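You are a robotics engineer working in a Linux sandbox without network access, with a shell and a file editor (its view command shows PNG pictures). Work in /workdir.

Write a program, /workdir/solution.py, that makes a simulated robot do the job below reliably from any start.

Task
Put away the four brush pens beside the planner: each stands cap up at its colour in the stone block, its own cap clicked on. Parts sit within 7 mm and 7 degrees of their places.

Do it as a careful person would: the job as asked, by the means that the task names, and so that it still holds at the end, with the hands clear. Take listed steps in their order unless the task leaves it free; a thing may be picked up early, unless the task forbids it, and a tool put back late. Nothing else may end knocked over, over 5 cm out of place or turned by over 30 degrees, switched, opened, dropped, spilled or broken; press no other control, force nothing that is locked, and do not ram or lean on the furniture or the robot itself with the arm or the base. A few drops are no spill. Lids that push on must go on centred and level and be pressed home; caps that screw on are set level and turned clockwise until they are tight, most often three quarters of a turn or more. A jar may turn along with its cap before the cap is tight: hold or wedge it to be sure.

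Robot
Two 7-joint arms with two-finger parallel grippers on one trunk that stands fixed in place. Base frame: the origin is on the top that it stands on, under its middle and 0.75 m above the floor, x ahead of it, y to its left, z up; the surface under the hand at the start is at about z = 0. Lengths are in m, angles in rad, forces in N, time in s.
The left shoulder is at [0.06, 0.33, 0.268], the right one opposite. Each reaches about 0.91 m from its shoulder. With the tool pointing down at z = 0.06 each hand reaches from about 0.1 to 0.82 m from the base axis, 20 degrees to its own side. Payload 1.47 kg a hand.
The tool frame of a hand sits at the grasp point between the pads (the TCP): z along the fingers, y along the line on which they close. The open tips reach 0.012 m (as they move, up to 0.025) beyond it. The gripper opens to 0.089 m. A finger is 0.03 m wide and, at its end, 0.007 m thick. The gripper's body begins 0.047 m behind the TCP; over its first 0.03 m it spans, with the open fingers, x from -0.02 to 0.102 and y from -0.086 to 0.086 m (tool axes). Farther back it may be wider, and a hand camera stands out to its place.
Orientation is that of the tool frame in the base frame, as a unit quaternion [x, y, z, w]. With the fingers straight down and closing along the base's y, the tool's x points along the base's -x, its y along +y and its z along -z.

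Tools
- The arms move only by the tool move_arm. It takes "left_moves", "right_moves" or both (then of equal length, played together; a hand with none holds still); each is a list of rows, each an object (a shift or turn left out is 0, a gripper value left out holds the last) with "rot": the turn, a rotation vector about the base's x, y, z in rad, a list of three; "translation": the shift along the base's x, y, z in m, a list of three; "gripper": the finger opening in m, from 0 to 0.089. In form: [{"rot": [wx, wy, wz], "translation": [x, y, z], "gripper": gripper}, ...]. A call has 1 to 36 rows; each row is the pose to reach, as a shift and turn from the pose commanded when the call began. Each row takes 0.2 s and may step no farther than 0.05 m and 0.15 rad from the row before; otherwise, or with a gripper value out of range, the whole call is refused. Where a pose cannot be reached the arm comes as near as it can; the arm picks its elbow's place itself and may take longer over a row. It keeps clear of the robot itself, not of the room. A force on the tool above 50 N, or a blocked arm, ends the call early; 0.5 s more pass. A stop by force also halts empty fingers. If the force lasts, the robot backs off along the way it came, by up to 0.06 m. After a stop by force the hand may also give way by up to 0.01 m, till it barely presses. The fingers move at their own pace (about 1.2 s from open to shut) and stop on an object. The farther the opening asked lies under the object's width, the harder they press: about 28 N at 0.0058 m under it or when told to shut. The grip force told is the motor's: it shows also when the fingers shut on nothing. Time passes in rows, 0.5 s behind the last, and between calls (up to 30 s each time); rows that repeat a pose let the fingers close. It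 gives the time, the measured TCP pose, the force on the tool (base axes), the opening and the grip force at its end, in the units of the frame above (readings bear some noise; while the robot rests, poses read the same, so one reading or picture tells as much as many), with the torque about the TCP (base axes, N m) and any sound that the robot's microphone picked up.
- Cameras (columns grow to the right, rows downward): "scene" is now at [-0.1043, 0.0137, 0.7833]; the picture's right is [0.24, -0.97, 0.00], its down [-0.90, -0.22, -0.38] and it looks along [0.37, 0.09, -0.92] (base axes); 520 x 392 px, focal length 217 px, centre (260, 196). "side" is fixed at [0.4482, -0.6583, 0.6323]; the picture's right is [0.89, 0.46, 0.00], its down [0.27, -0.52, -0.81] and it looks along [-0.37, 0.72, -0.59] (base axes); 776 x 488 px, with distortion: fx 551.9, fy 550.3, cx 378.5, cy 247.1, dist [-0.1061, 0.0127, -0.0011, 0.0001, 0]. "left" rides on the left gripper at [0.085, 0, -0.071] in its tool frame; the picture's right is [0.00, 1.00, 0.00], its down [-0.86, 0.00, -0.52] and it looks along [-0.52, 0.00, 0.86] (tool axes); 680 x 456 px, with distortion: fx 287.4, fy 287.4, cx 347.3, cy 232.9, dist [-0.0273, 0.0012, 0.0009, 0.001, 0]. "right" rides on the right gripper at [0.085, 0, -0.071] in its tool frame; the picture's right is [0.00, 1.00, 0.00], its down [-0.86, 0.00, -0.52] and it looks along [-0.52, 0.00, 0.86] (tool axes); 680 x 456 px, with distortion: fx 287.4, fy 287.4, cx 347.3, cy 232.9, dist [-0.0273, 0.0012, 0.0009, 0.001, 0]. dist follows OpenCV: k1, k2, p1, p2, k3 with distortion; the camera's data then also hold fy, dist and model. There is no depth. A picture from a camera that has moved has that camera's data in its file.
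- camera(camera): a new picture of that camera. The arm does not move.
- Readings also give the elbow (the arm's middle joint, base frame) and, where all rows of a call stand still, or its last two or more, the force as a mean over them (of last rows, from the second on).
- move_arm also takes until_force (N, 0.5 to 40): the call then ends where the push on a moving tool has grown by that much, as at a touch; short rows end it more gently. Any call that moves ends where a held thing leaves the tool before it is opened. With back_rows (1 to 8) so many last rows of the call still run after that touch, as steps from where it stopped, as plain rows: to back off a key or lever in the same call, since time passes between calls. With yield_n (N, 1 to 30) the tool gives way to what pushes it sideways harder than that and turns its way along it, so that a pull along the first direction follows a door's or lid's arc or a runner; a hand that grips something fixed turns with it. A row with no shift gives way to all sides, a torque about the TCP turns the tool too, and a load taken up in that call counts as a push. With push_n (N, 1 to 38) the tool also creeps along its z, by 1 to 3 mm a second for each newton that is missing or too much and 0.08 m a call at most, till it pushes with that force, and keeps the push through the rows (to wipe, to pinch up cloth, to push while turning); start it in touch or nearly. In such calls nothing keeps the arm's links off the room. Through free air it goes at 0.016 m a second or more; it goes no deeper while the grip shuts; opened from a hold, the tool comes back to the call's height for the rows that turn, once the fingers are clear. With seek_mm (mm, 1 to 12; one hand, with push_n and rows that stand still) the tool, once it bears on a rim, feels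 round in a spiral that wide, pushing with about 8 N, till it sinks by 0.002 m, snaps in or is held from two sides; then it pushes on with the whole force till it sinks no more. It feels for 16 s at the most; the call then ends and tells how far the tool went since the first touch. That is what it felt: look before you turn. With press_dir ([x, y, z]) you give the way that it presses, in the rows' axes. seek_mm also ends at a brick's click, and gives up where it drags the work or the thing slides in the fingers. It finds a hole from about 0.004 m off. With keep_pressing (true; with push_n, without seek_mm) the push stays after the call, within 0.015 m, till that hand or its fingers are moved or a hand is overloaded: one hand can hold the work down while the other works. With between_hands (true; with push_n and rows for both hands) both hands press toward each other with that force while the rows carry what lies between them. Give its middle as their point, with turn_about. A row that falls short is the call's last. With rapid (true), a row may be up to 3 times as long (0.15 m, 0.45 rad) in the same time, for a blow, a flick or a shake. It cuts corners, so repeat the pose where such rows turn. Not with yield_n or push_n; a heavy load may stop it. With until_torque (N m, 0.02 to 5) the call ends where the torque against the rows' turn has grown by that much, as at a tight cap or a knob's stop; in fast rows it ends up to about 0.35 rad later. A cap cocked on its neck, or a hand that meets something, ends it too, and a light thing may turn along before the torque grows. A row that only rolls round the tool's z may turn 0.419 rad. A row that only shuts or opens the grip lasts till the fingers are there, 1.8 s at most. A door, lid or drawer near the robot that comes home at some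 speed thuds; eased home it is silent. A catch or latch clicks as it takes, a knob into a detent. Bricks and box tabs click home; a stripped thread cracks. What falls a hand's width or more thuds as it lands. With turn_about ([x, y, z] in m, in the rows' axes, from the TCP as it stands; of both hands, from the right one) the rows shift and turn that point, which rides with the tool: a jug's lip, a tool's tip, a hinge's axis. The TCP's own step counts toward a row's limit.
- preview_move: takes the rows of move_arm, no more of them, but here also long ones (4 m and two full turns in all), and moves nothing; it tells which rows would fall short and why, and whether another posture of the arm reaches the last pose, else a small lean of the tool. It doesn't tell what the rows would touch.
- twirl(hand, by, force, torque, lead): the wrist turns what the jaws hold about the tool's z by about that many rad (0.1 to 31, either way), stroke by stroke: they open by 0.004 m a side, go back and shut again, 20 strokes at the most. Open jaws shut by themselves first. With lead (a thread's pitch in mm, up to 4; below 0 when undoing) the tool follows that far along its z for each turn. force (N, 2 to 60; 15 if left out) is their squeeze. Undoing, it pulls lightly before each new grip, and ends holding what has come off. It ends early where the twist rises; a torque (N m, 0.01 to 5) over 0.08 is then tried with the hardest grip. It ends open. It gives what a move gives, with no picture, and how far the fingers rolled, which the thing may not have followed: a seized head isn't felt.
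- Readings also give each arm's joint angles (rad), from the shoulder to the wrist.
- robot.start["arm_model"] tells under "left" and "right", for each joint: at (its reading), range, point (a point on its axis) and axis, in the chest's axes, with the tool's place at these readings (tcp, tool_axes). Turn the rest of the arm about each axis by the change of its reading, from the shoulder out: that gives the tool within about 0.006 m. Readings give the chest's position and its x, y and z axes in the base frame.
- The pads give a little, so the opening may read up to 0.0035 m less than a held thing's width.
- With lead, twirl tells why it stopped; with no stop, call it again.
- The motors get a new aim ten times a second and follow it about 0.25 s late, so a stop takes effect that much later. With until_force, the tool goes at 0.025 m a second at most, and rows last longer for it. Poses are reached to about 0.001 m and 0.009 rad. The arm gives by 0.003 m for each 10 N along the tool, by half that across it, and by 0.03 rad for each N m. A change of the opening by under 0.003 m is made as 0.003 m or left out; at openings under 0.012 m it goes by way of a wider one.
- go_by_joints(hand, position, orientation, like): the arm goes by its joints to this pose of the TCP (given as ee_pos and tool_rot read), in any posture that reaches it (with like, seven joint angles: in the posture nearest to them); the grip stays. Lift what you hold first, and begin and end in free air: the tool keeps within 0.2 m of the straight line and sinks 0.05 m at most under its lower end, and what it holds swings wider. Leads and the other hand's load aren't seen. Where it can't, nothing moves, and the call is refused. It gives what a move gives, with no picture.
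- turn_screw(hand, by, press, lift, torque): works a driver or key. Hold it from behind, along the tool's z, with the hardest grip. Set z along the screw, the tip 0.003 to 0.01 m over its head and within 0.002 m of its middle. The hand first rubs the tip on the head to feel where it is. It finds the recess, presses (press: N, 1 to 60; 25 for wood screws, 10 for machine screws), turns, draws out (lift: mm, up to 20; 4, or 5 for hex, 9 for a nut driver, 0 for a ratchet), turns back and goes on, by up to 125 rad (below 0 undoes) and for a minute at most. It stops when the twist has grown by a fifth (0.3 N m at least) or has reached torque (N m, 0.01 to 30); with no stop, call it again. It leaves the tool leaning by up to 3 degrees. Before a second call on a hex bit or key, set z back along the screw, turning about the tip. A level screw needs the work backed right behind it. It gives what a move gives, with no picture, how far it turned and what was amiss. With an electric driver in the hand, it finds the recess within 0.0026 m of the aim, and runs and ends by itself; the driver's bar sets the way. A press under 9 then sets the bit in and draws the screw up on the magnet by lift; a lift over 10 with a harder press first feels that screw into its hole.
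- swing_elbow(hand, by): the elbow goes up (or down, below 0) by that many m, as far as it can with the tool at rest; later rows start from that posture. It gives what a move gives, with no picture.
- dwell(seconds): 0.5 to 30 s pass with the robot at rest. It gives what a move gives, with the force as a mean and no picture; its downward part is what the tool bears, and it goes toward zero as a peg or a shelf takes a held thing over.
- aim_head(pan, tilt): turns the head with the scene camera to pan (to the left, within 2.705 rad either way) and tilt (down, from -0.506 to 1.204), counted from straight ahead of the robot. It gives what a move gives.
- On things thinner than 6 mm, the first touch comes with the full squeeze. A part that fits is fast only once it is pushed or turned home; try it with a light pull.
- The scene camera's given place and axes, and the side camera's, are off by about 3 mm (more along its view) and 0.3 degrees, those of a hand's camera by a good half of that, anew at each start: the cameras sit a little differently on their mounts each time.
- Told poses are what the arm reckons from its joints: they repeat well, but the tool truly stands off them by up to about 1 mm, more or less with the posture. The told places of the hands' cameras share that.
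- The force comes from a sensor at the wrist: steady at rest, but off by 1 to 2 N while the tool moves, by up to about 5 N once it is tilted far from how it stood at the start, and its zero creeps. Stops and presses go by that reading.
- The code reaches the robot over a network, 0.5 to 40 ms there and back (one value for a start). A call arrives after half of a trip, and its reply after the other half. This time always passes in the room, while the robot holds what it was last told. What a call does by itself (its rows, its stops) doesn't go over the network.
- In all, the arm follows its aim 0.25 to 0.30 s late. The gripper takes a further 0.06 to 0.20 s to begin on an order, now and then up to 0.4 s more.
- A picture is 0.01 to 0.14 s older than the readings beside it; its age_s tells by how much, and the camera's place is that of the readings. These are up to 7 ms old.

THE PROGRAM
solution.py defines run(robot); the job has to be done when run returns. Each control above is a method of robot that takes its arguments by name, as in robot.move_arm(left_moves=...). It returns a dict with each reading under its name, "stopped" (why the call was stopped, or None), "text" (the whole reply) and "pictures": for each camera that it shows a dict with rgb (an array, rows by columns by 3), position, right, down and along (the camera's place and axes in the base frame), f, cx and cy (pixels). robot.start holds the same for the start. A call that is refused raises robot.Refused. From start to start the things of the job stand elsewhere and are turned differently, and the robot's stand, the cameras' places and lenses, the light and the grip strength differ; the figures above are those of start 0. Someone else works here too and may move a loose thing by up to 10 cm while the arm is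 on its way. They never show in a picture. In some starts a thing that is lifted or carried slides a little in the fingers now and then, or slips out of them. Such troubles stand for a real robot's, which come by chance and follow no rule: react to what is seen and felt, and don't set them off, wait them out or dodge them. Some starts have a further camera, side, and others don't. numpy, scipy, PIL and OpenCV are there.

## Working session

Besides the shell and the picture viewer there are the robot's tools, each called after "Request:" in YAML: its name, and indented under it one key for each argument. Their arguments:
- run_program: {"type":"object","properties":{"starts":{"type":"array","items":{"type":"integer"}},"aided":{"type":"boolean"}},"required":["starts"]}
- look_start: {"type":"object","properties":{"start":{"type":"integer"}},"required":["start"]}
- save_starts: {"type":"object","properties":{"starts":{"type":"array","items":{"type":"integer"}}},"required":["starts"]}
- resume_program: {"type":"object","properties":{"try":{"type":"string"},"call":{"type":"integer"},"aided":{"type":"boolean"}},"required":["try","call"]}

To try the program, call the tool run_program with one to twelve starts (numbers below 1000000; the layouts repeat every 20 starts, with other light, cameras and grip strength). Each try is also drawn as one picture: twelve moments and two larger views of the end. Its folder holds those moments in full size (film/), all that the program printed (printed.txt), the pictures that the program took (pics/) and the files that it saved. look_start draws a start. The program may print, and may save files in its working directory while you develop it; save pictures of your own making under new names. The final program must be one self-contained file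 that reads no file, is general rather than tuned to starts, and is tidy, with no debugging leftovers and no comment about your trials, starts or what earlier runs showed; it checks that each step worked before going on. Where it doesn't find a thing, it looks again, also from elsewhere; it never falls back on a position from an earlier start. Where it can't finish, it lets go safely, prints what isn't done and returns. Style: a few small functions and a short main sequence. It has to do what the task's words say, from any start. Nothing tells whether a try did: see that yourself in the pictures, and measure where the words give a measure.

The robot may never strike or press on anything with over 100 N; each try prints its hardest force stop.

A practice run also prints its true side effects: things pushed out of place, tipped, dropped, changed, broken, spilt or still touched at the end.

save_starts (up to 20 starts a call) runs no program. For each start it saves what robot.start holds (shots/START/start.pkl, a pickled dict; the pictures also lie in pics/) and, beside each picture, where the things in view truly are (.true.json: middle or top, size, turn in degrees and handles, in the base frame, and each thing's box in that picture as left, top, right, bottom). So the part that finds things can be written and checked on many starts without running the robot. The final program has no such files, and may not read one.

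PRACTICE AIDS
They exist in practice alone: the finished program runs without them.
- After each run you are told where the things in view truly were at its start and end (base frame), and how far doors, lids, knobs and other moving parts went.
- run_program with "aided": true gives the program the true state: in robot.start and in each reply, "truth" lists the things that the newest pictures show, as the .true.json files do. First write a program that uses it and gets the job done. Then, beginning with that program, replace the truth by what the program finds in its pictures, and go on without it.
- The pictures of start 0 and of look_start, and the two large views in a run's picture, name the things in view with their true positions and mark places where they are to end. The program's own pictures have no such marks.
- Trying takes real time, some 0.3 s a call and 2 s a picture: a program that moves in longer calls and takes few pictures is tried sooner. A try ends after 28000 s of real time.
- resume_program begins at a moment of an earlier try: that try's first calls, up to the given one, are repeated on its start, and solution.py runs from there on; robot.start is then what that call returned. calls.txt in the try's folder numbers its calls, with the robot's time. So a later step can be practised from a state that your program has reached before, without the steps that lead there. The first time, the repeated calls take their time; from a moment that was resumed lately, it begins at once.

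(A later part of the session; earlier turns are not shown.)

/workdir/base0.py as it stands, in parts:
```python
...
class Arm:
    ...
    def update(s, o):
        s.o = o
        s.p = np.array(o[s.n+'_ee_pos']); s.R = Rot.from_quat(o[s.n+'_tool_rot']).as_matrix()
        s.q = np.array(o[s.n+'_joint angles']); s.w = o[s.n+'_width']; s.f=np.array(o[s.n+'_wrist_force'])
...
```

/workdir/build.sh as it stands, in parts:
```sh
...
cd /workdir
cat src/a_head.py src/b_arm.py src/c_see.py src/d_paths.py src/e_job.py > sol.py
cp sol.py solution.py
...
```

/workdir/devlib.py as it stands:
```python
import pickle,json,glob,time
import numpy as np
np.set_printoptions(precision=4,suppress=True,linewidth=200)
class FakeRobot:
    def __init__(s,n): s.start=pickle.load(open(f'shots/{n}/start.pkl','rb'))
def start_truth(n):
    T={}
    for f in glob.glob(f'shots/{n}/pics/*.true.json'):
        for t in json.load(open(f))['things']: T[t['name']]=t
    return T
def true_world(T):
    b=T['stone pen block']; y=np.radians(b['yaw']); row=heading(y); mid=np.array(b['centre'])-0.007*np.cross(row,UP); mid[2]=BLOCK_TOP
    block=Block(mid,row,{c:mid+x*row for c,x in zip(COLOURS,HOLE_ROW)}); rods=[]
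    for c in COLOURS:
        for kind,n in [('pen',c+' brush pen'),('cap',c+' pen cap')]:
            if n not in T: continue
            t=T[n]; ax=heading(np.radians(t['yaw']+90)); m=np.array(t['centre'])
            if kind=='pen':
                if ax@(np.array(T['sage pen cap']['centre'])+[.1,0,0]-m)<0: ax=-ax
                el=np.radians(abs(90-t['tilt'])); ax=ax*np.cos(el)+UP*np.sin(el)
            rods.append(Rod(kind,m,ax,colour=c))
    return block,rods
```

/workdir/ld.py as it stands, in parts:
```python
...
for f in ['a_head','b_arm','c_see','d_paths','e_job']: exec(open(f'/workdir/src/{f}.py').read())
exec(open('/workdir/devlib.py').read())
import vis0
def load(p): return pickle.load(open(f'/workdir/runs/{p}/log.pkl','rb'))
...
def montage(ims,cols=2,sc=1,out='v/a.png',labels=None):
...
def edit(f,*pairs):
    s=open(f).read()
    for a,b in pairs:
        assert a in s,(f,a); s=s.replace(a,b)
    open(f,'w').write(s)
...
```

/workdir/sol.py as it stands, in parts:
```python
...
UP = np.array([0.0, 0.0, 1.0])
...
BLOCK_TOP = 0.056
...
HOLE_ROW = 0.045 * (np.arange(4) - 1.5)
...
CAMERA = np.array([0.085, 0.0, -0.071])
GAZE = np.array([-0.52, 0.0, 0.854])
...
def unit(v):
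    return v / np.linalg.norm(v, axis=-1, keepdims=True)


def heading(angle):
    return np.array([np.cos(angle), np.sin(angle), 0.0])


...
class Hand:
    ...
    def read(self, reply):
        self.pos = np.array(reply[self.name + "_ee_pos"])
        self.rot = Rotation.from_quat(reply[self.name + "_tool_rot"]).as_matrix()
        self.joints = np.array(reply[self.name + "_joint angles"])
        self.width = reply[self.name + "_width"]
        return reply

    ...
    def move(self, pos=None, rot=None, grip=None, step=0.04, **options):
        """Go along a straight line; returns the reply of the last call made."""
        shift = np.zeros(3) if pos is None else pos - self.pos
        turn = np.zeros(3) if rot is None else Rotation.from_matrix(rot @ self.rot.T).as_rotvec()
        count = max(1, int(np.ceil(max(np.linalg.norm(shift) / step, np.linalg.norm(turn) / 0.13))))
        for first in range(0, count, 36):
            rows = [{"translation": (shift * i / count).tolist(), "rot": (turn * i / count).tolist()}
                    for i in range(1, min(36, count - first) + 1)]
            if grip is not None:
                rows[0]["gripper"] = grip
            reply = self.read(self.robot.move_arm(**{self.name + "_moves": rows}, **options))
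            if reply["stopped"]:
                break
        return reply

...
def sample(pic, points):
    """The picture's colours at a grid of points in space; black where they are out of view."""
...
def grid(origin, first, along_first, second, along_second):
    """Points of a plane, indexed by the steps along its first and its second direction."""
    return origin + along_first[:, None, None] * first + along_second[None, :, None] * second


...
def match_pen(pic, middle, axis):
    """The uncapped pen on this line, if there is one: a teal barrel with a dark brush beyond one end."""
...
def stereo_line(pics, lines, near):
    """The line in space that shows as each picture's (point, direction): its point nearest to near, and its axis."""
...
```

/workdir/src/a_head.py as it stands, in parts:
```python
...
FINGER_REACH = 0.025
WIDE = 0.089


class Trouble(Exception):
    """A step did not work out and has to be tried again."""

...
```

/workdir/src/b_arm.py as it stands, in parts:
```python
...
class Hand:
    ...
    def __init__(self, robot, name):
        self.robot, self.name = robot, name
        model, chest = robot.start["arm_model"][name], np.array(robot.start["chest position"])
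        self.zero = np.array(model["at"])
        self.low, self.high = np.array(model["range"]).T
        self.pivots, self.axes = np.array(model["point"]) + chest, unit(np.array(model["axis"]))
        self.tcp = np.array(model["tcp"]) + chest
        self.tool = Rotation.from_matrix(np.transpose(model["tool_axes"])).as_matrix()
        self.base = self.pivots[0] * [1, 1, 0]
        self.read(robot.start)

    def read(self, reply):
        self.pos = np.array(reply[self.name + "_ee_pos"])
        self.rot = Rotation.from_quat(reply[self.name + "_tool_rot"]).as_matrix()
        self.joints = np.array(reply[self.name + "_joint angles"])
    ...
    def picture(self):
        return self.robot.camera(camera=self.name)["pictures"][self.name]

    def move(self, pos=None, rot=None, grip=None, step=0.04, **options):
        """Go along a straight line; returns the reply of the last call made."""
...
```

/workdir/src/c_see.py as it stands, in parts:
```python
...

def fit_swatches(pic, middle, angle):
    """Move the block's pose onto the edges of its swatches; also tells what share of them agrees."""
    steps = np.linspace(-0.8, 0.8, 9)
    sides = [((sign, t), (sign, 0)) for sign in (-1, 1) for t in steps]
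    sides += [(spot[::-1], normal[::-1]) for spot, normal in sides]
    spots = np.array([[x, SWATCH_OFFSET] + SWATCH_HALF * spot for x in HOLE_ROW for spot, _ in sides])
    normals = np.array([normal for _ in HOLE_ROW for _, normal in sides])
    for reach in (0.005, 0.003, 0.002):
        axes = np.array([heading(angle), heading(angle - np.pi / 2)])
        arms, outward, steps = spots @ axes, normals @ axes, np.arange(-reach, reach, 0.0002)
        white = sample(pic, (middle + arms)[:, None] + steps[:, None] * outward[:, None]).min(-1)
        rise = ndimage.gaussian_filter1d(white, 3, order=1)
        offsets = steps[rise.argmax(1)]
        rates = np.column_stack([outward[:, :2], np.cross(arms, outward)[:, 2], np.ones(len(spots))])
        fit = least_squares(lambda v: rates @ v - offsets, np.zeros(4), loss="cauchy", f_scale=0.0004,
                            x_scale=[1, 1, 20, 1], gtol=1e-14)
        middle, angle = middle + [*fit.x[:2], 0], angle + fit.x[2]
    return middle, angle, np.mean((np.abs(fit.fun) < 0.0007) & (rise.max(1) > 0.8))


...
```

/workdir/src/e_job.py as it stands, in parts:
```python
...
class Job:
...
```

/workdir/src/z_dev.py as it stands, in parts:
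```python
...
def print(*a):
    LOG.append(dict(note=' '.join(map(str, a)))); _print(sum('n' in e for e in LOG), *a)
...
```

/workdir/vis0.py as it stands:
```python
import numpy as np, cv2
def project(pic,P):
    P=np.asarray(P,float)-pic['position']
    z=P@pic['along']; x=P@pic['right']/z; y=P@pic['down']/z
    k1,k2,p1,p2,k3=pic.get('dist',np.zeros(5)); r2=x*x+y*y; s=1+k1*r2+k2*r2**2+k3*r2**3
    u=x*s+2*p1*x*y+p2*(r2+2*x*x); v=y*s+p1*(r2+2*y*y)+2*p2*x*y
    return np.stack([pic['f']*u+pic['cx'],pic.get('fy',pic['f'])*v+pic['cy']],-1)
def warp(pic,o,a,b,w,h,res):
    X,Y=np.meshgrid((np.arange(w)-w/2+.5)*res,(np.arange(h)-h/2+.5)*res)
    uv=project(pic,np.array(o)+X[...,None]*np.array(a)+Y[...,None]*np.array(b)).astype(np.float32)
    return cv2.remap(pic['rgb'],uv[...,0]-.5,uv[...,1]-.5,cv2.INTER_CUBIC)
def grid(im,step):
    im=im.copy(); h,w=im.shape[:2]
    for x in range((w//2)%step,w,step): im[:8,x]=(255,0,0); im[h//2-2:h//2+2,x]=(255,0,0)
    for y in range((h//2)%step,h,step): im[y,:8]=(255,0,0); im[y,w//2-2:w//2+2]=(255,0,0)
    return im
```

```bash
cd /workdir; cat > show.py <<'E'
# usage: show.py run from to [from to ...] - compact listing of a log (mm)
exec(open('ld.py').read())
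L=load(sys.argv[1]); R=list(map(int,sys.argv[2:])) or [0,10**6]; n=0; T={}; W={}
f=lambda v,k=1:' '.join(f'{x:.{k}f}' for x in np.ravel(v))
def true_holes():
    b=T['stone pen block']; row=heading(np.radians(b['yaw'])); mid=np.array(b['centre'])-0.007*np.cross(row,UP); mid[2]=BLOCK_TOP
    return mid+HOLE_ROW[:,None]*row
for e in L:
    n=e.get('n',n); T.update(e.get('truth') or {})
    if not any(a<=n<=b for a,b in zip(R[::2],R[1::2])): continue
    if 'note' in e: print('NOTE',e['note'])
    elif 'fn' in e:
        r=e['result']
        if e['fn']=='find_rods': print('   rods',[(x['kind'],f(1e3*x['middle'][:2],0)) for x in r])
        elif e['fn']=='find_block': print('   block',r and 'err '+f(1e3*(r['middle']-true_holes().mean(0))))
        elif isinstance(r,dict): print('  ',e['fn'],f(1e3*r['middle']),'|',f(r['axis'],3))
        elif e['fn'] not in('pen_colour_costs','upright_line'): print('  ',e['fn'],None if r is None else [f(1e3*x) for x in r])
        elif r is None: print('  ',e['fn'],None)
    elif e['call']!='start':
        h=e['hand']; r=e.get('reply')
        if r is None: print('refused',e['refused'][:150]); continue
        if e['call']=='camera': print(n,'pic',h[0],e['stack'][-2]); continue
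        p=np.array(r[h+'_ee_pos']); rot=Rotation.from_quat(r[h+'_tool_rot']).as_matrix(); x=''
        near=[(np.linalg.norm(v['centre']-p),k,v) for k,v in (e.get('truth') or {}).items() if 'block' not in k]
        for d,k,v in sorted(near,key=lambda a:a[0])[:2]:
            if d<.045: x+=f" [{k[:2]}{'c' if 'cap' in k else 'p'} tool {f(1e3*(v['centre']-p)@rot)} tilt {v['tilt']}]"
        snd=[l for l in r['text'].split('\n') if 'heard' in l]
        print(n,e['call'][:2],h[0],[s for s in e['stack'] if s not in('move','go','swing')][-1:],f(1e3*p),'w',f(1e3*r[h+'_width']),'F',f(r[h+'_wrist_force']),('STOP '+r['stopped'][15:60]) if r['stopped'] else '',x,*snd)
E
python3 show.py 010_start2 55 66 80 82 131 138 212 222; python3 show.py 010_start3 36 40 88 97
```

```text
55 mo r ['stand'] 202.6 -115.3 171.4 w 9.9 F 0.0 0.1 0.2   [sap tool -2.4 0.4 20.7 tilt 0]
56 pic r stand
   held_pen -1.0 -3.0 20.1 | 1.000 0.000 -0.004
57 mo r ['stand'] 204.0 -114.9 154.8 w 9.9 F 0.1 -0.1 0.3   [sap tool -2.5 -0.2 20.3 tilt 1]
58 mo r ['stand'] 203.4 -114.9 116.7 w 9.9 F -0.1 0.0 0.2   [sap tool -2.4 -0.1 20.7 tilt 1]
59 mo r ['stand'] 203.4 -114.8 116.6 w 20.0 F 0.0 -0.1 0.3   [sap tool -14.3 0.4 19.6 tilt 0]
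60 mo r ['stand'] 227.4 -106.1 116.6 w 20.0 F 0.0 0.0 0.4  
61 mo r ['stand'] 245.8 -99.8 176.5 w 20.0 F 0.0 -0.1 0.2  
62 pic r stand
63 mo r ['stand'] 301.8 -58.8 253.0 w 20.0 F -0.1 -0.4 0.6  
64 go r ['travel'] 275.8 -727.8 224.6 w 20.0 F 0.0 0.0 -0.2  
65 go l ['travel'] 299.3 -172.2 279.8 w 88.9 F 0.2 -0.5 -0.1  
66 mo l ['inspect'] 245.7 -327.5 111.3 w 88.9 F -0.2 -0.5 0.2  
80 pic l cap
81 mo l ['cap'] 253.9 -119.5 216.5 w 13.2 F -1.7 -1.4 1.1   [sac tool 1.4 -0.3 20.0 tilt 1]
82 pic l cap
   stereo_line ['186.5 -121.5 140.0', '0.6 -7.5 1000.0']
   held_cap None
NOTE Trying again: the cap is not to be seen in the fingers.
131 mo l ['approach'] 240.4 -81.5 216.9 w 13.2 F -1.3 -1.4 1.4   [sac tool 2.9 -0.3 19.5 tilt 1]
132 pic l cap
133 mo l ['cap'] 253.2 -118.1 216.4 w 13.2 F -1.4 -1.2 1.2   [sac tool 2.4 0.3 19.5 tilt 1]
134 pic l cap
   stereo_line ['186.8 -121.5 140.0', '-16.4 -10.8 999.8']
   held_cap 4.4 1.3 19.4 | 1.000 -0.002 -0.000
135 mo l ['cap'] 233.7 -103.9 227.5 w 13.2 F -1.0 -1.3 1.3   [sac tool 2.5 0.3 20.0 tilt 1]
136 mo l ['cap'] 204.9 -113.5 226.5 w 13.2 F -0.9 -1.5 1.3   [sac tool 2.5 -0.5 20.0 tilt 1]
137 pic l cap
138 mo l ['cap'] 204.2 -114.0 205.3 w 13.2 F -1.5 -1.4 2.4 STOP 8 (left hand): the force on the tool changed   [sac tool 2.3 0.2 19.5 tilt 1]
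NOTE Trying again: the cap does not slide onto the pen.
212 mo l ['pick'] 372.9 -100.0 279.4 w 9.9 F 0.3 -0.5 -0.3   [rop tool -1.2 -0.4 19.4 tilt 89]
213 go l ['travel'] 308.1 -78.2 252.5 w 9.9 F -0.3 -0.6 0.2   [rop tool -2.4 0.4 19.6 tilt 44]
214 pic l approach
   block err -1.7 0.2 0.0
215 mo l ['approach'] 193.5 -27.3 211.5 w 9.9 F -1.1 -1.0 0.8   [rop tool -2.4 -0.3 19.9 tilt 0]
216 pic l stand
   held_pen 1.5 -1.4 20.2 | 1.000 0.000 0.008
217 mo l ['stand'] 173.4 -29.9 168.8 w 9.9 F -1.3 -1.4 1.2   [rop tool -1.8 -0.7 19.8 tilt 1]
218 pic l stand
   held_pen 1.6 -1.7 20.2 | 1.000 0.000 -0.000
219 mo l ['stand'] 173.6 -29.7 151.8 w 9.9 F -1.5 -1.2 0.9   [rop tool -1.9 0.3 19.9 tilt 1]
220 mo l ['stand'] 173.7 -30.1 145.7 w 9.9 F -1.4 -0.9 1.5 STOP 5 (left hand): the force on the tool changed   [rop tool -1.7 -0.3 20.1 tilt 1]
221 mo l ['stand'] 173.9 -30.1 145.5 w 9.9 F -1.2 -1.2 1.8 STOP 2 (left hand): the force on the tool changed   [rop tool -1.5 -0.3 20.3 tilt 1]
222 mo l ['stand'] 174.0 -30.2 145.3 w 9.9 F -1.0 -1.4 1.0 STOP 2 (left hand): the force on the tool changed   [rop tool -2.3 -0.1 20.4 tilt 1]
NOTE Trying again: the pen does not enter its hole.
36 mo r ['inspect'] 263.6 302.5 111.4 w 88.9 F 0.5 -0.2 0.3  
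37 pic r inspect
   rods [('pen', '264 302'), ('cap', '220 172')]
   rods [('pen', '263 301'), ('cap', '220 172')]
   stereo_line ['263.6 302.5 -0.5', '952.6 -304.1 4.1']
   stereo_rod 260.3 303.5 -0.5 | 0.953 -0.304 0.004
38 mo r ['pick'] 260.4 302.8 70.3 w 27.3 F 0.2 -0.3 -0.1  
39 mo r ['pick'] 260.3 304.5 42.2 w 27.3 F -0.1 -0.1 0.5   [sap tool 6.5 1.8 37.2 tilt 90]
40 mo r ['pick'] 260.4 303.4 25.8 w 27.3 F 0.3 -0.5 0.4 STOP 12 (right hand): the force on the tool change  [sap tool 6.1 0.6 20.8 tilt 90]
NOTE Trying again: something lies in the way of the fingers at the pen.
88 go r ['travel'] 318.9 -116.5 252.8 w 9.9 F 0.2 1.5 -0.8   [sap tool 0.2 -0.2 19.7 tilt 45]
89 pic r approach
   block err 0.1 0.5 0.0
90 mo r ['approach'] 237.6 -152.2 210.8 w 9.9 F -0.2 3.2 -0.6   [sap tool 0.2 -0.2 20.0 tilt 0]
91 pic r stand
   held_pen 0.6 0.9 20.0 | 1.000 0.000 -0.020
92 mo r ['stand'] 218.5 -158.0 170.3 w 9.9 F -0.3 2.7 -0.9   [sap tool 0.2 0.4 19.7 tilt 1]
93 pic r stand
   held_pen -0.1 1.4 20.0 | 0.994 0.000 0.108
94 mo r ['stand'] 219.0 -157.2 151.3 w 9.9 F -0.4 3.2 -0.8   [sap tool 0.5 -0.3 20.5 tilt 6]
95 mo r ['stand'] 218.6 -157.0 142.9 w 9.9 F -0.5 3.0 0.4 STOP 6 (right hand): the force on the tool changed  [sap tool -0.0 0.4 19.9 tilt 6]
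96 mo r ['stand'] 218.6 -157.0 142.9 w 9.9 F -0.5 3.0 0.5 STOP 2 (right hand): the force on the tool changed  [sap tool -0.0 0.4 19.9 tilt 6]
97 mo r ['stand'] 218.8 -156.9 142.9 w 9.9 F -0.5 2.8 0.4 STOP 2 (right hand): the force on the tool changed  [sap tool -0.0 0.3 20.1 tilt 6]
NOTE Trying again: the pen does not enter its hole.
```

```bash
cd /workdir; cat > t.py <<'E'
exec(open('ld.py').read())
ims=[]
for n,h in [(0,'left'),(15,'right')]:
    s=FakeRobot(n).start; p=s['pictures'][h]
    im=p['rgb'][255:400,130:270].astype(float); ims.append(255*(im/255)**.6)
    im=p['rgb'][255:400,430:570].astype(float); ims.append(255*(im/255)**.6)
    rot=Rotation.from_quat(s[h+'_tool_rot']).as_matrix()
    print((p['position']-s[h+'_ee_pos'])@rot,p['along']@rot,p['f'],p['cx'],p['cy'],s[h+'_width'])
L=load('010_start3')
for e in L:
    if e.get('n') in(91,93): ims.append(e['reply']['pictures'][e['hand']]['rgb'][311:456,278:418])
L=load('010_start2')
for e in L:
    if e.get('n') in(78,82,137,218): ims.append(255*(e['reply']['pictures'][e['hand']]['rgb'][(200 if e['n']<200 else 311):,278:418][:145]/255.)**.6)
montage(ims,5,2)
E
python3 t.py
```

```text
[ 0.0854  0.0009 -0.0713] [-0.5185 -0.0011  0.855 ] 287.4 347.3 232.9 0.0887
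[ 0.0869  0.0013 -0.0699] [-0.5174 -0.0005  0.8558] 287.4 347.3 232.9 0.0887
```

View /workdir/v/a.png

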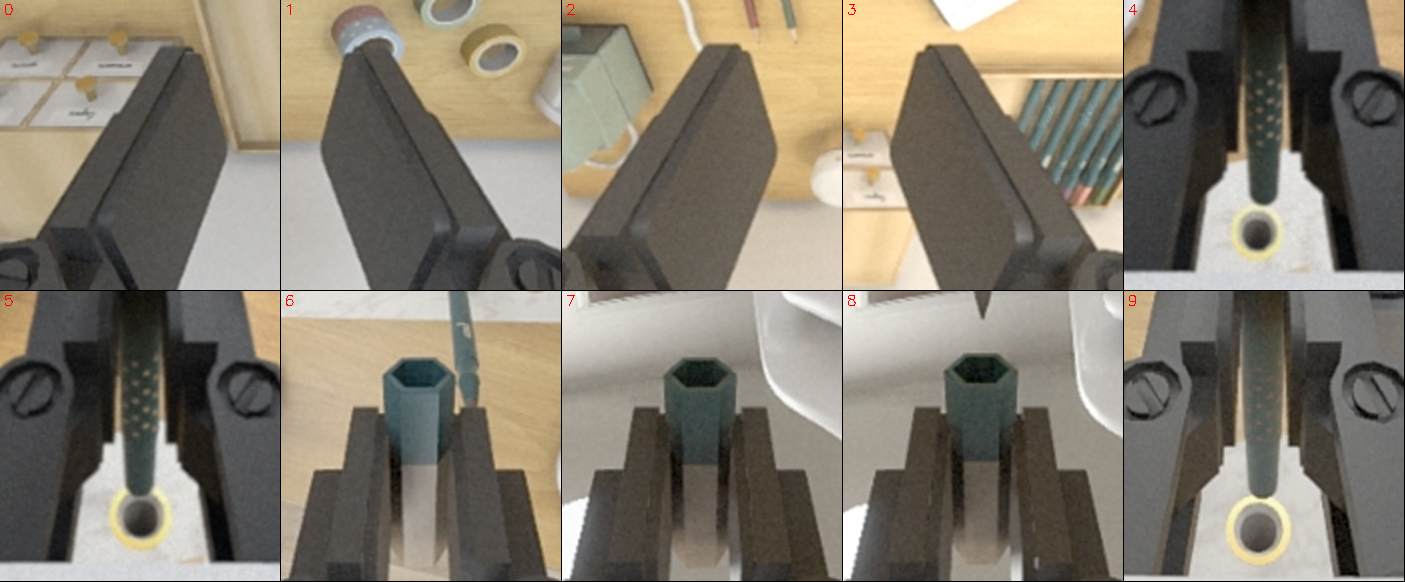

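```bash
cd /workdir; cat > new2.py <<'E'
def finger_edges(width):
    y=width/2
    return [((0.015, y + 0.002, 0.012), (0.015, y + 0.006, 0.012), (0, 0, 1)),
            ((0.011, y, 0.012), (-0.011, y, 0.012), (0, -1, 0)),
            ((-0.015, y, 0.006), (-0.015, y, -0.02), (0, -1, 0)),
            ((0.015, y + 0.007, 0.009), (0.015, y + 0.007, -0.003), (0, 1, 0))]
def measure(pic,pos,rot,width,delta,reach):
    P=[];N=[];K=[]
    for k,(a,b,out) in enumerate(finger_edges(width)):
        for sg in (1,-1):
            m=np.array([1,sg,1]); A,B,O=np.array(a)*m,np.array(b)*m,np.array(out)*m
            n=unit(np.cross(B-A,A-CAMERA)); n*=np.sign(n@O)
            for t in np.linspace(0,1,10): P.append(A+t*(B-A));N.append(n);K.append(k)
    P,N,K=map(np.array,(P,N,K)); steps=np.arange(-reach,reach,0.0001)
    v=sample(pic,pos+((P-delta)[:,None]+steps[:,None]*N[:,None])@rot.T).mean(-1)
    rise=ndimage.gaussian_filter1d(np.log(v+40),3,order=1)
    return N,K,steps[rise.argmax(1)]
def fit(pic,pos,rot,width,bias):
    d=np.zeros(3)
    for reach in (.006,.003,.0015):
        N,K,s=measure(pic,pos,rot,width,d,reach)
        r=least_squares(lambda v:1e3*(N@v+s-bias[K]),np.zeros(3),loss='cauchy',f_scale=.3); d=d+r.x
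    return d,np.array([np.median(r.fun[K==k]) for k in range(4)]),np.mean(np.abs(r.fun)<.3)
E
cat > t.py <<'E'
exec(open('ld.py').read()); exec(open('new2.py').read())
D=[]
for n in range(20):
    s=FakeRobot(n).start
    for h in ('left','right'):
        rot=Rotation.from_quat(s[h+'_tool_rot']).as_matrix(); D.append((s['pictures'][h],np.array(s[h+'_ee_pos']),rot,s[h+'_width']))
S=np.array([[np.median(s[K==k]) for k in range(4)] for N,K,s in (measure(*d,np.zeros(3),.006) for d in D)])
bias=np.median(S,0); print(bias*1e3, S.std(0)*1e3)
for it in range(2):
    R=[fit(*d,bias) for d in D]; dl=np.array([r[0] for r in R]); N,K,_=measure(*D[0],np.zeros(3),.006)
    told=np.array([(d[0]['position']-d[1])@d[2]-CAMERA for d in D])
    print('mean',dl.mean(0)*1e3,'sd',dl.std(0)*1e3,'res',np.mean([r[1] for r in R],0),np.std([r[1] for r in R],0),'inl',np.percentile([r[2] for r in R],[0,10,50]))
    bias=bias+np.array([-np.mean([r[1][k] for r in R])/1e3-(N[K==k]@dl.mean(0)).mean() for k in range(4)]); print('bias',bias*1e3)
print('told sd',told.std(0)*1e3,told.mean(0)*1e3,'true sd',(told+dl).std(0)*1e3, [np.corrcoef(told[:,i],dl[:,i])[0,1].round(2) for i in range(3)])
print((dl[4:8]*1e3).round(1)); print([N[K==k][0].round(2) for k in range(4)]); print(np.linalg.svd(N)[1])
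E
python3 t.py
```

```text
[-1.275 -0.975 -0.05  -0.075] [1.4131 0.9235 0.7912 1.4547]
mean [-0.4943  0.296  -0.2211] sd [1.9631 1.3466 1.7312] res [-0.0713  0.145  -0.0026  0.1241] [0.0812 0.0488 0.0536 0.0619] inl [0.8125 0.8962 0.975 ]
bias [-0.6833 -1.0159 -0.2478  0.0933]
mean [-0.0446  0.2919  0.4543] sd [1.9873 1.3403 1.8055] res [-0.1686  0.5046  0.0219  0.2294] [0.1093 0.1344 0.0409 0.1016] inl [0.4625 0.5112 0.6937]
bias [-0.7735 -1.7346 -0.2878 -0.1098]
told sd [1.1181 0.9815 0.5518] [-0.1323 -0.2224  0.3809] true sd [1.5193 0.8599 1.7938] [np.float64(-0.65), np.float64(-0.77), np.float64(-0.17)]
[[-2.4  1.   2.4]
 [-2.1  3.6  0.9]
 [-1.8  0.7  1.8]
 [-1.7 -0.5  0. ]]
[array([ 0.76, -0.  ,  0.64]), array([-0.  , -0.88,  0.47]), array([-0.41, -0.91, -0.  ]), array([0.59, 0.81, 0.  ])]
[6.7286 5.3145 2.5461]
```

```bash
cd /workdir; sed -i 's/bias=bias+np.array(\[-np.mean/bias=bias+np.array([np.mean/; s/for it in range(2)/for it in range(3)/' t.py; python3 t.py | tail -8; cat >> new2.py <<'E'
def edge_line(pic, middle, axis, half, radius=0.005):
    along, across = np.arange(-half, half, 0.001), np.arange(-0.008, 0.00801, 0.0001)
    side = unit(np.cross(axis, middle - pic["position"]))
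    logs = np.log(sample(pic, grid(middle, axis, along, side, across)) + 30)
    rise = ndimage.gaussian_filter(logs[...,0], (1.5, 3), order=(0, 1))
    offsets = (across[5:55][(-rise[:, 5:55]).argmax(1)] + across[-55:-5][rise[:, -55:-5].argmax(1)]) / 2
    weights = 1 / np.hypot(1, (offsets - np.median(offsets)) / 0.0003)
    for _ in range(5):
        slope, offset = np.polyfit(along, offsets, 1, w=weights)
        weights = 1 / np.hypot(1, (offsets - slope * along - offset) / 0.0002)
    return middle + offset * side, unit(axis + slope * side)
E
cat > t2.py <<'E'
exec(open('ld.py').read()); exec(open('new2.py').read())
bias=np.array([-0.8,-0.75,-0.25,0.33])*1e-3
for r in ['009_start2','010_start2','009_start3','010_start3']:
    L=load(r); T={}; s=FakeRobot(int(r[-1])).start; M={}
    for h in ('left','right'):
        rot=Rotation.from_quat(s[h+'_tool_rot']).as_matrix(); M[h]=fit(s['pictures'][h],np.array(s[h+'_ee_pos']),rot,s[h+'_width'],bias)[0]
    out=[]
    for e in L:
        T.update(e.get('truth') or {})
        if e.get('call')=='move_arm': h=e['hand']; rot=Rotation.from_quat(e['reply'][h+'_tool_rot']).as_matrix()
        if e.get('fn')=='stereo_rod' and e['result'] and e['result']['kind']=='pen':
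            pics,views=e['args']; pics=[dict(p,position=p['position']+rot@M[h]) for p in pics]
            k,t=min(((k,v) for k,v in T.items() if 'brush' in k),key=lambda v:np.linalg.norm(v[1]['centre']-e['result']['middle']))
            lines=[edge_line(p,v['middle']+rot@M[h]-.02*v['axis'],v['axis'],.06) for p,v in zip(pics,views)]
            x=match_pen(pics[0],*stereo_line(pics,lines,views[0]['middle']))
            out.append(f"{k[:3]}{h[0]} {1e3*(e['result']['middle'][2]-t['centre'][2]):.1f}>{1e3*(x.middle[2]-t['centre'][2]):.1f},a{1e3*(x.middle-t['centre'])@x.axis:.1f}")
    print(r,' '.join(out))
E
python3 t2.py
```

```text
bias [-1.0782 -0.7194 -0.254   0.3437]
told sd [1.1181 0.9815 0.5518] [-0.1323 -0.2224  0.3809] true sd [1.5003 0.8713 1.6995] [np.float64(-0.66), np.float64(-0.77), np.float64(-0.18)]
[[-2.6  1.   2.1]
 [-2.3  3.7  0.5]
 [-1.8  0.8  1.1]
 [-1.6 -0.6 -0.5]]
[array([ 0.76, -0.  ,  0.64]), array([-0.  , -0.88,  0.47]), array([-0.41, -0.91, -0.  ]), array([0.59, 0.81, 0.  ])]
[6.7286 5.3145 2.5461]
009_start2 ochr 1.0>-0.5,a-2.3 rosl 2.1>-1.1,a-1.4 sanr 0.8>-0.5,a-2.1 sagl 2.2>-1.1,a-1.4 sanr 1.1>-0.2,a-2.1 rosl 3.0>-0.3,a-0.6 ochr 0.5>-0.8,a-2.6 sanr 1.6>-0.0,a-2.6 sagl 3.7>0.8,a-0.2 sanr 3.1>1.9,a-1.5 rosl 1.4>-1.8,a-1.7 ochr 2.4>1.2,a-1.6 sanr 0.3>-1.2,a-2.1 sagl 4.8>1.7,a-0.2 sanr 3.0>1.7,a-1.1 rosl 2.1>-0.9,a-1.0 ochr 1.8>0.5,a-2.1 sanr 3.2>2.0,a-1.0 sagl 3.3>0.1,a-0.7 rosl 0.6>-2.9,a-2.4
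010_start2 ochr 1.5>0.2,a-2.5 rosl 0.5>-2.5,a-2.0 sanr 0.2>-1.1,a-2.2 sagl 1.8>-1.4,a-1.7 sanr 3.1>1.8,a-0.9 ochr 1.3>0.0,a-2.4 rosl 2.8>-0.4,a-1.4 sagl 2.3>-0.7,a-1.3 ochr 1.7>0.4,a-2.0 rosl -0.1>-3.5,a-2.5 sagl 4.0>0.4,a-0.7 rosl 1.9>-1.4,a-1.8
009_start3 ochr 0.0>-0.1,a-3.3 rosr -3.1>-4.0,a-2.7 sanr 1.6>1.7,a-4.1 sagl 2.6>0.6,a0.2 sanr -1.1>-1.2,a-5.3 sanr -4.0>-3.9,a-7.1 ochr 0.1>-0.0,a-3.6 rosr 0.0>-1.0,a-1.7 sagl 2.0>0.2,a-0.1 sanr -0.2>-0.2,a-4.7 sanr -1.2>-1.3,a-5.4 ochr 2.0>1.8,a-2.5 rosr -3.9>-4.8,a-3.8 sagl 1.4>-0.5,a-0.5 sanr -1.5>-1.5,a-6.1 sanr 4.8>4.8,a-1.2 ochr 1.6>1.3,a-2.1 rosr -2.0>-3.0,a-3.2 sagl 1.1>-0.9,a-0.9 rosr -1.5>-2.5,a-2.3
010_start3 sanr 0.4>0.5,a-4.0 ochr 0.3>0.0,a-3.0 rosr 0.7>-0.2,a-2.2 sagl 2.3>0.3,a-0.1 sanr -5.5>-5.9,a-8.2 sanr -1.3>-1.3,a-4.9 ochr 0.3>0.2,a-4.0 rosr -0.5>-1.5,a-1.9 sagl 2.4>0.7,a0.4 sanr 1.1>0.9,a-4.0 sanr -2.1>-2.2,a-6.1 rosr -2.1>-2.9,a-3.1 sagl -1.9>-3.9,a-2.8 ochr -0.8>-1.2,a-5.5 sanr -0.6>-0.8,a-5.7
```

```bash
cd /workdir; cat > t2.py <<'E'
exec(open('ld.py').read())
L=load('009_start3'); T={}; P=[]
for e in L:
    T.update(e.get('truth') or {})
    if e.get('call')=='move_arm': h=e['hand']; rep=e['reply']; rot=Rotation.from_quat(rep[h+'_tool_rot']).as_matrix()
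    if e.get('call')=='camera' and 'inspect' in e['stack']:
        p=e['reply']['pictures'][h]; P.append('%s %s age %.2f'%((1e3*((p['position']-rep[h+'_ee_pos'])@rot-CAMERA)).round(1),(1e3*(p['along']@rot-unit(GAZE))).round(1),p['age_s']))
    if e.get('fn')=='stereo_rod' and e['result']:
        k,t=min(((k,v) for k,v in T.items() if 'brush' in k),key=lambda v:np.linalg.norm(v[1]['centre']-e['result']['middle']))
        if 'sand' in k or 'rose' in k: print(k[:4],round(1e3*(e['result']['middle'][2]-t['centre'][2]),1),P[-2:])
print(p.keys())
E
python3 t2.py; sed -n 20,28p runs/009_start3/calls.txt | cut -c1-200
```

```text
rose -3.1 ['[-0.8 -1.5  0.9] [ 4.6 -0.6  2.8] age 0.09', '[-0.9 -1.5  0.6] [5.3 1.2 3.3] age 0.10']
sand 1.6 ['[-1.3  0.9  1. ] [ 4.  -1.3  2.4] age 0.09', '[-1.6  0.9  0.8] [ 3.6 -3.9  2.2] age 0.07']
sand -1.1 ['[-1.4  0.5  0.7] [ 4.1 -3.7  2.6] age 0.07', '[-1.3  0.4  1.1] [ 4.  -2.6  2.3] age 0.09']
sand -4.0 ['[-1.3  1.1  1.1] [ 3.5 -0.8  2.1] age 0.08', '[-1.2  0.3  0.8] [ 3.1 -2.3  1.9] age 0.09']
rose 0.0 ['[-1.1 -1.6  0.7] [5.9 1.2 3.6] age 0.08', '[-0.8 -1.4  0.7] [5.2 1.1 3.2] age 0.09']
sand -0.2 ['[-1.5  0.7  0.8] [ 3.2 -1.4  1.9] age 0.07', '[-1.3  0.6  0.9] [ 2.5 -2.4  1.5] age 0.08']
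sand -1.2 ['[-1.1  0.5  0.9] [ 2.3 -2.6  1.4] age 0.07', '[-1.3  0.4  0.4] [ 2.9 -1.8  1.7] age 0.09']
rose -3.9 ['[-1.7 -1.7  1.2] [ 6.3 -1.7  3.9] age 0.07', '[-0.7 -1.4  0.7] [3.2 0.8 2. ] age 0.08']
sand -1.5 ['[-1.6  0.8  1.1] [ 4.6 -0.7  2.7] age 0.09', '[-1.6  0.3  0.7] [ 4.5 -1.5  2.7] age 0.09']
sand 4.8 ['[-1.4  0.9  0.6] [ 3.8 -2.9  2.3] age 0.08', '[-2.   0.9  1.2] [ 5.9 -1.2  3.5] age 0.10']
rose -2.0 ['[-1.2 -1.3  0.7] [ 6.1 -1.1  3.7] age 0.07', '[-0.8 -1.2  0.5] [5.2 0.2 3.2] age 0.09']
rose -1.5 ['[-1.1 -1.5  1. ] [ 5.4 -0.8  3.3] age 0.07', '[-0.6 -1.5  1. ] [5.2 0.2 3.1] age 0.08']
dict_keys(['position', 'right', 'down', 'along', 'f', 'cx', 'cy', 'fy', 'dist', 'model', 'age_s', 'rgb'])
20 59.9 s move_arm
21 59.9 s camera
22 61.7 s move_arm
23 65.9 s go_by_joints
24 67.5 s move_arm
25 67.5 s camera
26 68.3 s move_arm
27 68.3 s camera
28 71.0 s move_arm
```

```bash
cd /workdir; python3 - <<'E'
exec(open('ld.py').read())
# mean finger edge offsets, folded into the edge table
y=0
for name,a,b,o,bias in [('top',(0.015,.002,0.012),(0.015,.006,0.012),(0,0,1),-1.08),('tip',(0.011,0,0.012),(-0.011,0,0.012),(0,-1,0),-.72),('back',(-0.015,0,0.006),(-0.015,0,-0.02),(0,-1,0),-.25),('outer',(0.015,.007,0.009),(0.015,.007,-0.003),(0,1,0),.34)]:
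    A,B=np.array(a)+[0,.04435,0],np.array(b)+[0,.04435,0]; n=unit(np.cross(B-A,A-CAMERA)); n*=np.sign(n@o)
    print(name,1e3*(np.array(a)+n*bias*1e-3),1e3*(np.array(b)+n*bias*1e-3),n)
E
```

```text
top [14.1744  2.     11.3037] [14.1744  6.     11.3037] [ 0.7644 -0.      0.6447]
tip [11.      0.635  11.6607] [-11.       0.635   11.6607] [-0.     -0.882   0.4713]
back [-14.8986   0.2285   6.    ] [-14.8986   0.2285 -20.    ] [-0.4054 -0.9141 -0.    ]
outer [15.2011  7.2741  9.    ] [15.2011  7.2741 -3.    ] [0.5915 0.8063 0.    ]
```

```bash
cd /workdir; python3 - <<'E'
exec(open('ld.py').read())
edit('src/a_head.py',('WIDE = 0.089\n','''WIDE = 0.089
FINGER_EDGES = 0.001 * np.array([  # round an open finger's outline as the camera sees it; y counts from the pad
    [[15.2, 7.3, -3], [15.2, 7.3, 9]], [[14.2, 6, 11.3], [14.2, 2, 11.3]],
    [[11, 0.6, 11.7], [-11, 0.6, 11.7]], [[-14.9, 0.2, 6], [-14.9, 0.2, -20]]])
'''))
edit('src/b_arm.py',('''        self.read(robot.start)
''','''        self.read(robot.start)
        self.mount = np.zeros(3)
        self.move(grip=WIDE)
        self.mount = mount_error(self.picture(), self)
'''),
('''        return self.robot.camera(camera=self.name)["pictures"][self.name]
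''','''        pic = self.robot.camera(camera=self.name)["pictures"][self.name]
        return {**pic, "position": pic["position"] + self.rot @ self.mount}
'''))
edit('src/c_see.py',('''def fit_swatches(''','''def edge_offsets(pic, spots, outward, reach, brightness):
    """How far from each spot, along its direction, the picture brightens fastest, and how fast."""
    steps = np.arange(-reach, reach, 0.0002)
    profiles = brightness(sample(pic, spots[:, None] + steps[:, None] * outward[:, None]), axis=-1)
    rise = ndimage.gaussian_filter1d(profiles, 3, order=1)
    return steps[rise.argmax(1)], rise.max(1)


def mount_error(pic, hand):
    """How far a hand's camera truly sits from its told place, in the tool frame, going by the open fingers."""
    spots, outward = [], []
    for side, edge in itertools.product((1, -1), FINGER_EDGES):
        start, end = (edge + [0, hand.width / 2, 0]) * [1, side, 1]
        spots += list(np.linspace(start, end, 12))
        outward += [side * unit(np.cross(end - start, start - CAMERA))] * 12
    spots, outward, error = np.array(spots), np.array(outward), np.zeros(3)
    for reach in (0.006, 0.003, 0.002):
        offsets, _ = edge_offsets(pic, hand.pos + (spots - error) @ hand.rot.T, outward @ hand.rot.T, reach, np.max)
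        error += least_squares(lambda v: (outward @ v + offsets) / 0.0003, np.zeros(3), loss="cauchy").x
    return error


def fit_swatches('''),
('''        arms, outward, steps = spots @ axes, normals @ axes, np.arange(-reach, reach, 0.0002)
        white = sample(pic, (middle + arms)[:, None] + steps[:, None] * outward[:, None]).min(-1)
        rise = ndimage.gaussian_filter1d(white, 3, order=1)
        offsets = steps[rise.argmax(1)]
''','''        arms, outward = spots @ axes, normals @ axes
        offsets, rise = edge_offsets(pic, middle + arms, outward, reach, np.min)
'''),('(rise.max(1) > 0.8)','(rise > 0.8)'))
edit('devlib.py',("rb'))\ndef start","""rb'))
    def move_arm(s,**k): return {**s.start,'stopped':None}
    def camera(s,camera): return s.start
def start"""))
E
cat > t.py <<'E'
exec(open('ld.py').read())
H=[h for n in range(20) for h in Job(FakeRobot(n)).hands]
M=np.array([h.mount for h in H]); print(M.mean(0)*1e3,M.std(0)*1e3,M[4:8]*1e3)
res=[]
for h in H:
    pic=h.picture(); r=[]
    for side,edge in itertools.product((1,-1),FINGER_EDGES):
        a,b=(edge+[0,h.width/2,0])*[1,side,1]; n=side*unit(np.cross(b-a,a-CAMERA))
        r.append(np.median(edge_offsets(pic,h.pos+np.linspace(a,b,12)@h.rot.T,np.tile(h.rot@n,(12,1)),.002,np.max)[0]))
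    res.append(r)
print(np.mean(res,0)*1e3,np.std(res,0)*1e3,np.abs(res).max()*1e3)
E
python3 t.py
```

```text
[ 0.0393  0.3568 -2.8204] [4.8907 3.3196 4.9552] [[  9.303    1.0414  -5.8191]
 [ -0.4118  -2.608    3.5571]
 [  9.0156   0.0577  -5.7981]
 [  4.4516   2.0197 -14.4664]]
[-0.0275  0.1625 -0.1275  0.12    0.1075 -0.27   -0.2025 -0.035 ] [0.7443 0.7368 0.5657 0.8213 0.6802 0.7747 0.792  0.971 ] 2.0
```

```bash
cd /workdir; sed -i 's/np.cross(end - start, start - CAMERA)/np.cross(start - CAMERA, end - start)/' src/c_see.py; sed -i 's/np.cross(b-a,a-CAMERA)/np.cross(a-CAMERA,b-a)/' t.py; python3 t.py
```

```text
[ 0.0104  0.294  -0.0009] [1.97   1.3559 1.691 ] [[-2.4967  0.9887  2.0764]
 [-2.2229  3.7048  0.6306]
 [-1.7577  0.7952  1.1284]
 [-1.5664 -0.6115 -0.5285]]
[ 0.025   0.0425 -0.0125  0.0275  0.01   -0.0075  0.0125  0.0325] [0.1019 0.1716 0.1005 0.0806 0.0436 0.1149 0.0399 0.0721] 0.7000000000000012
```

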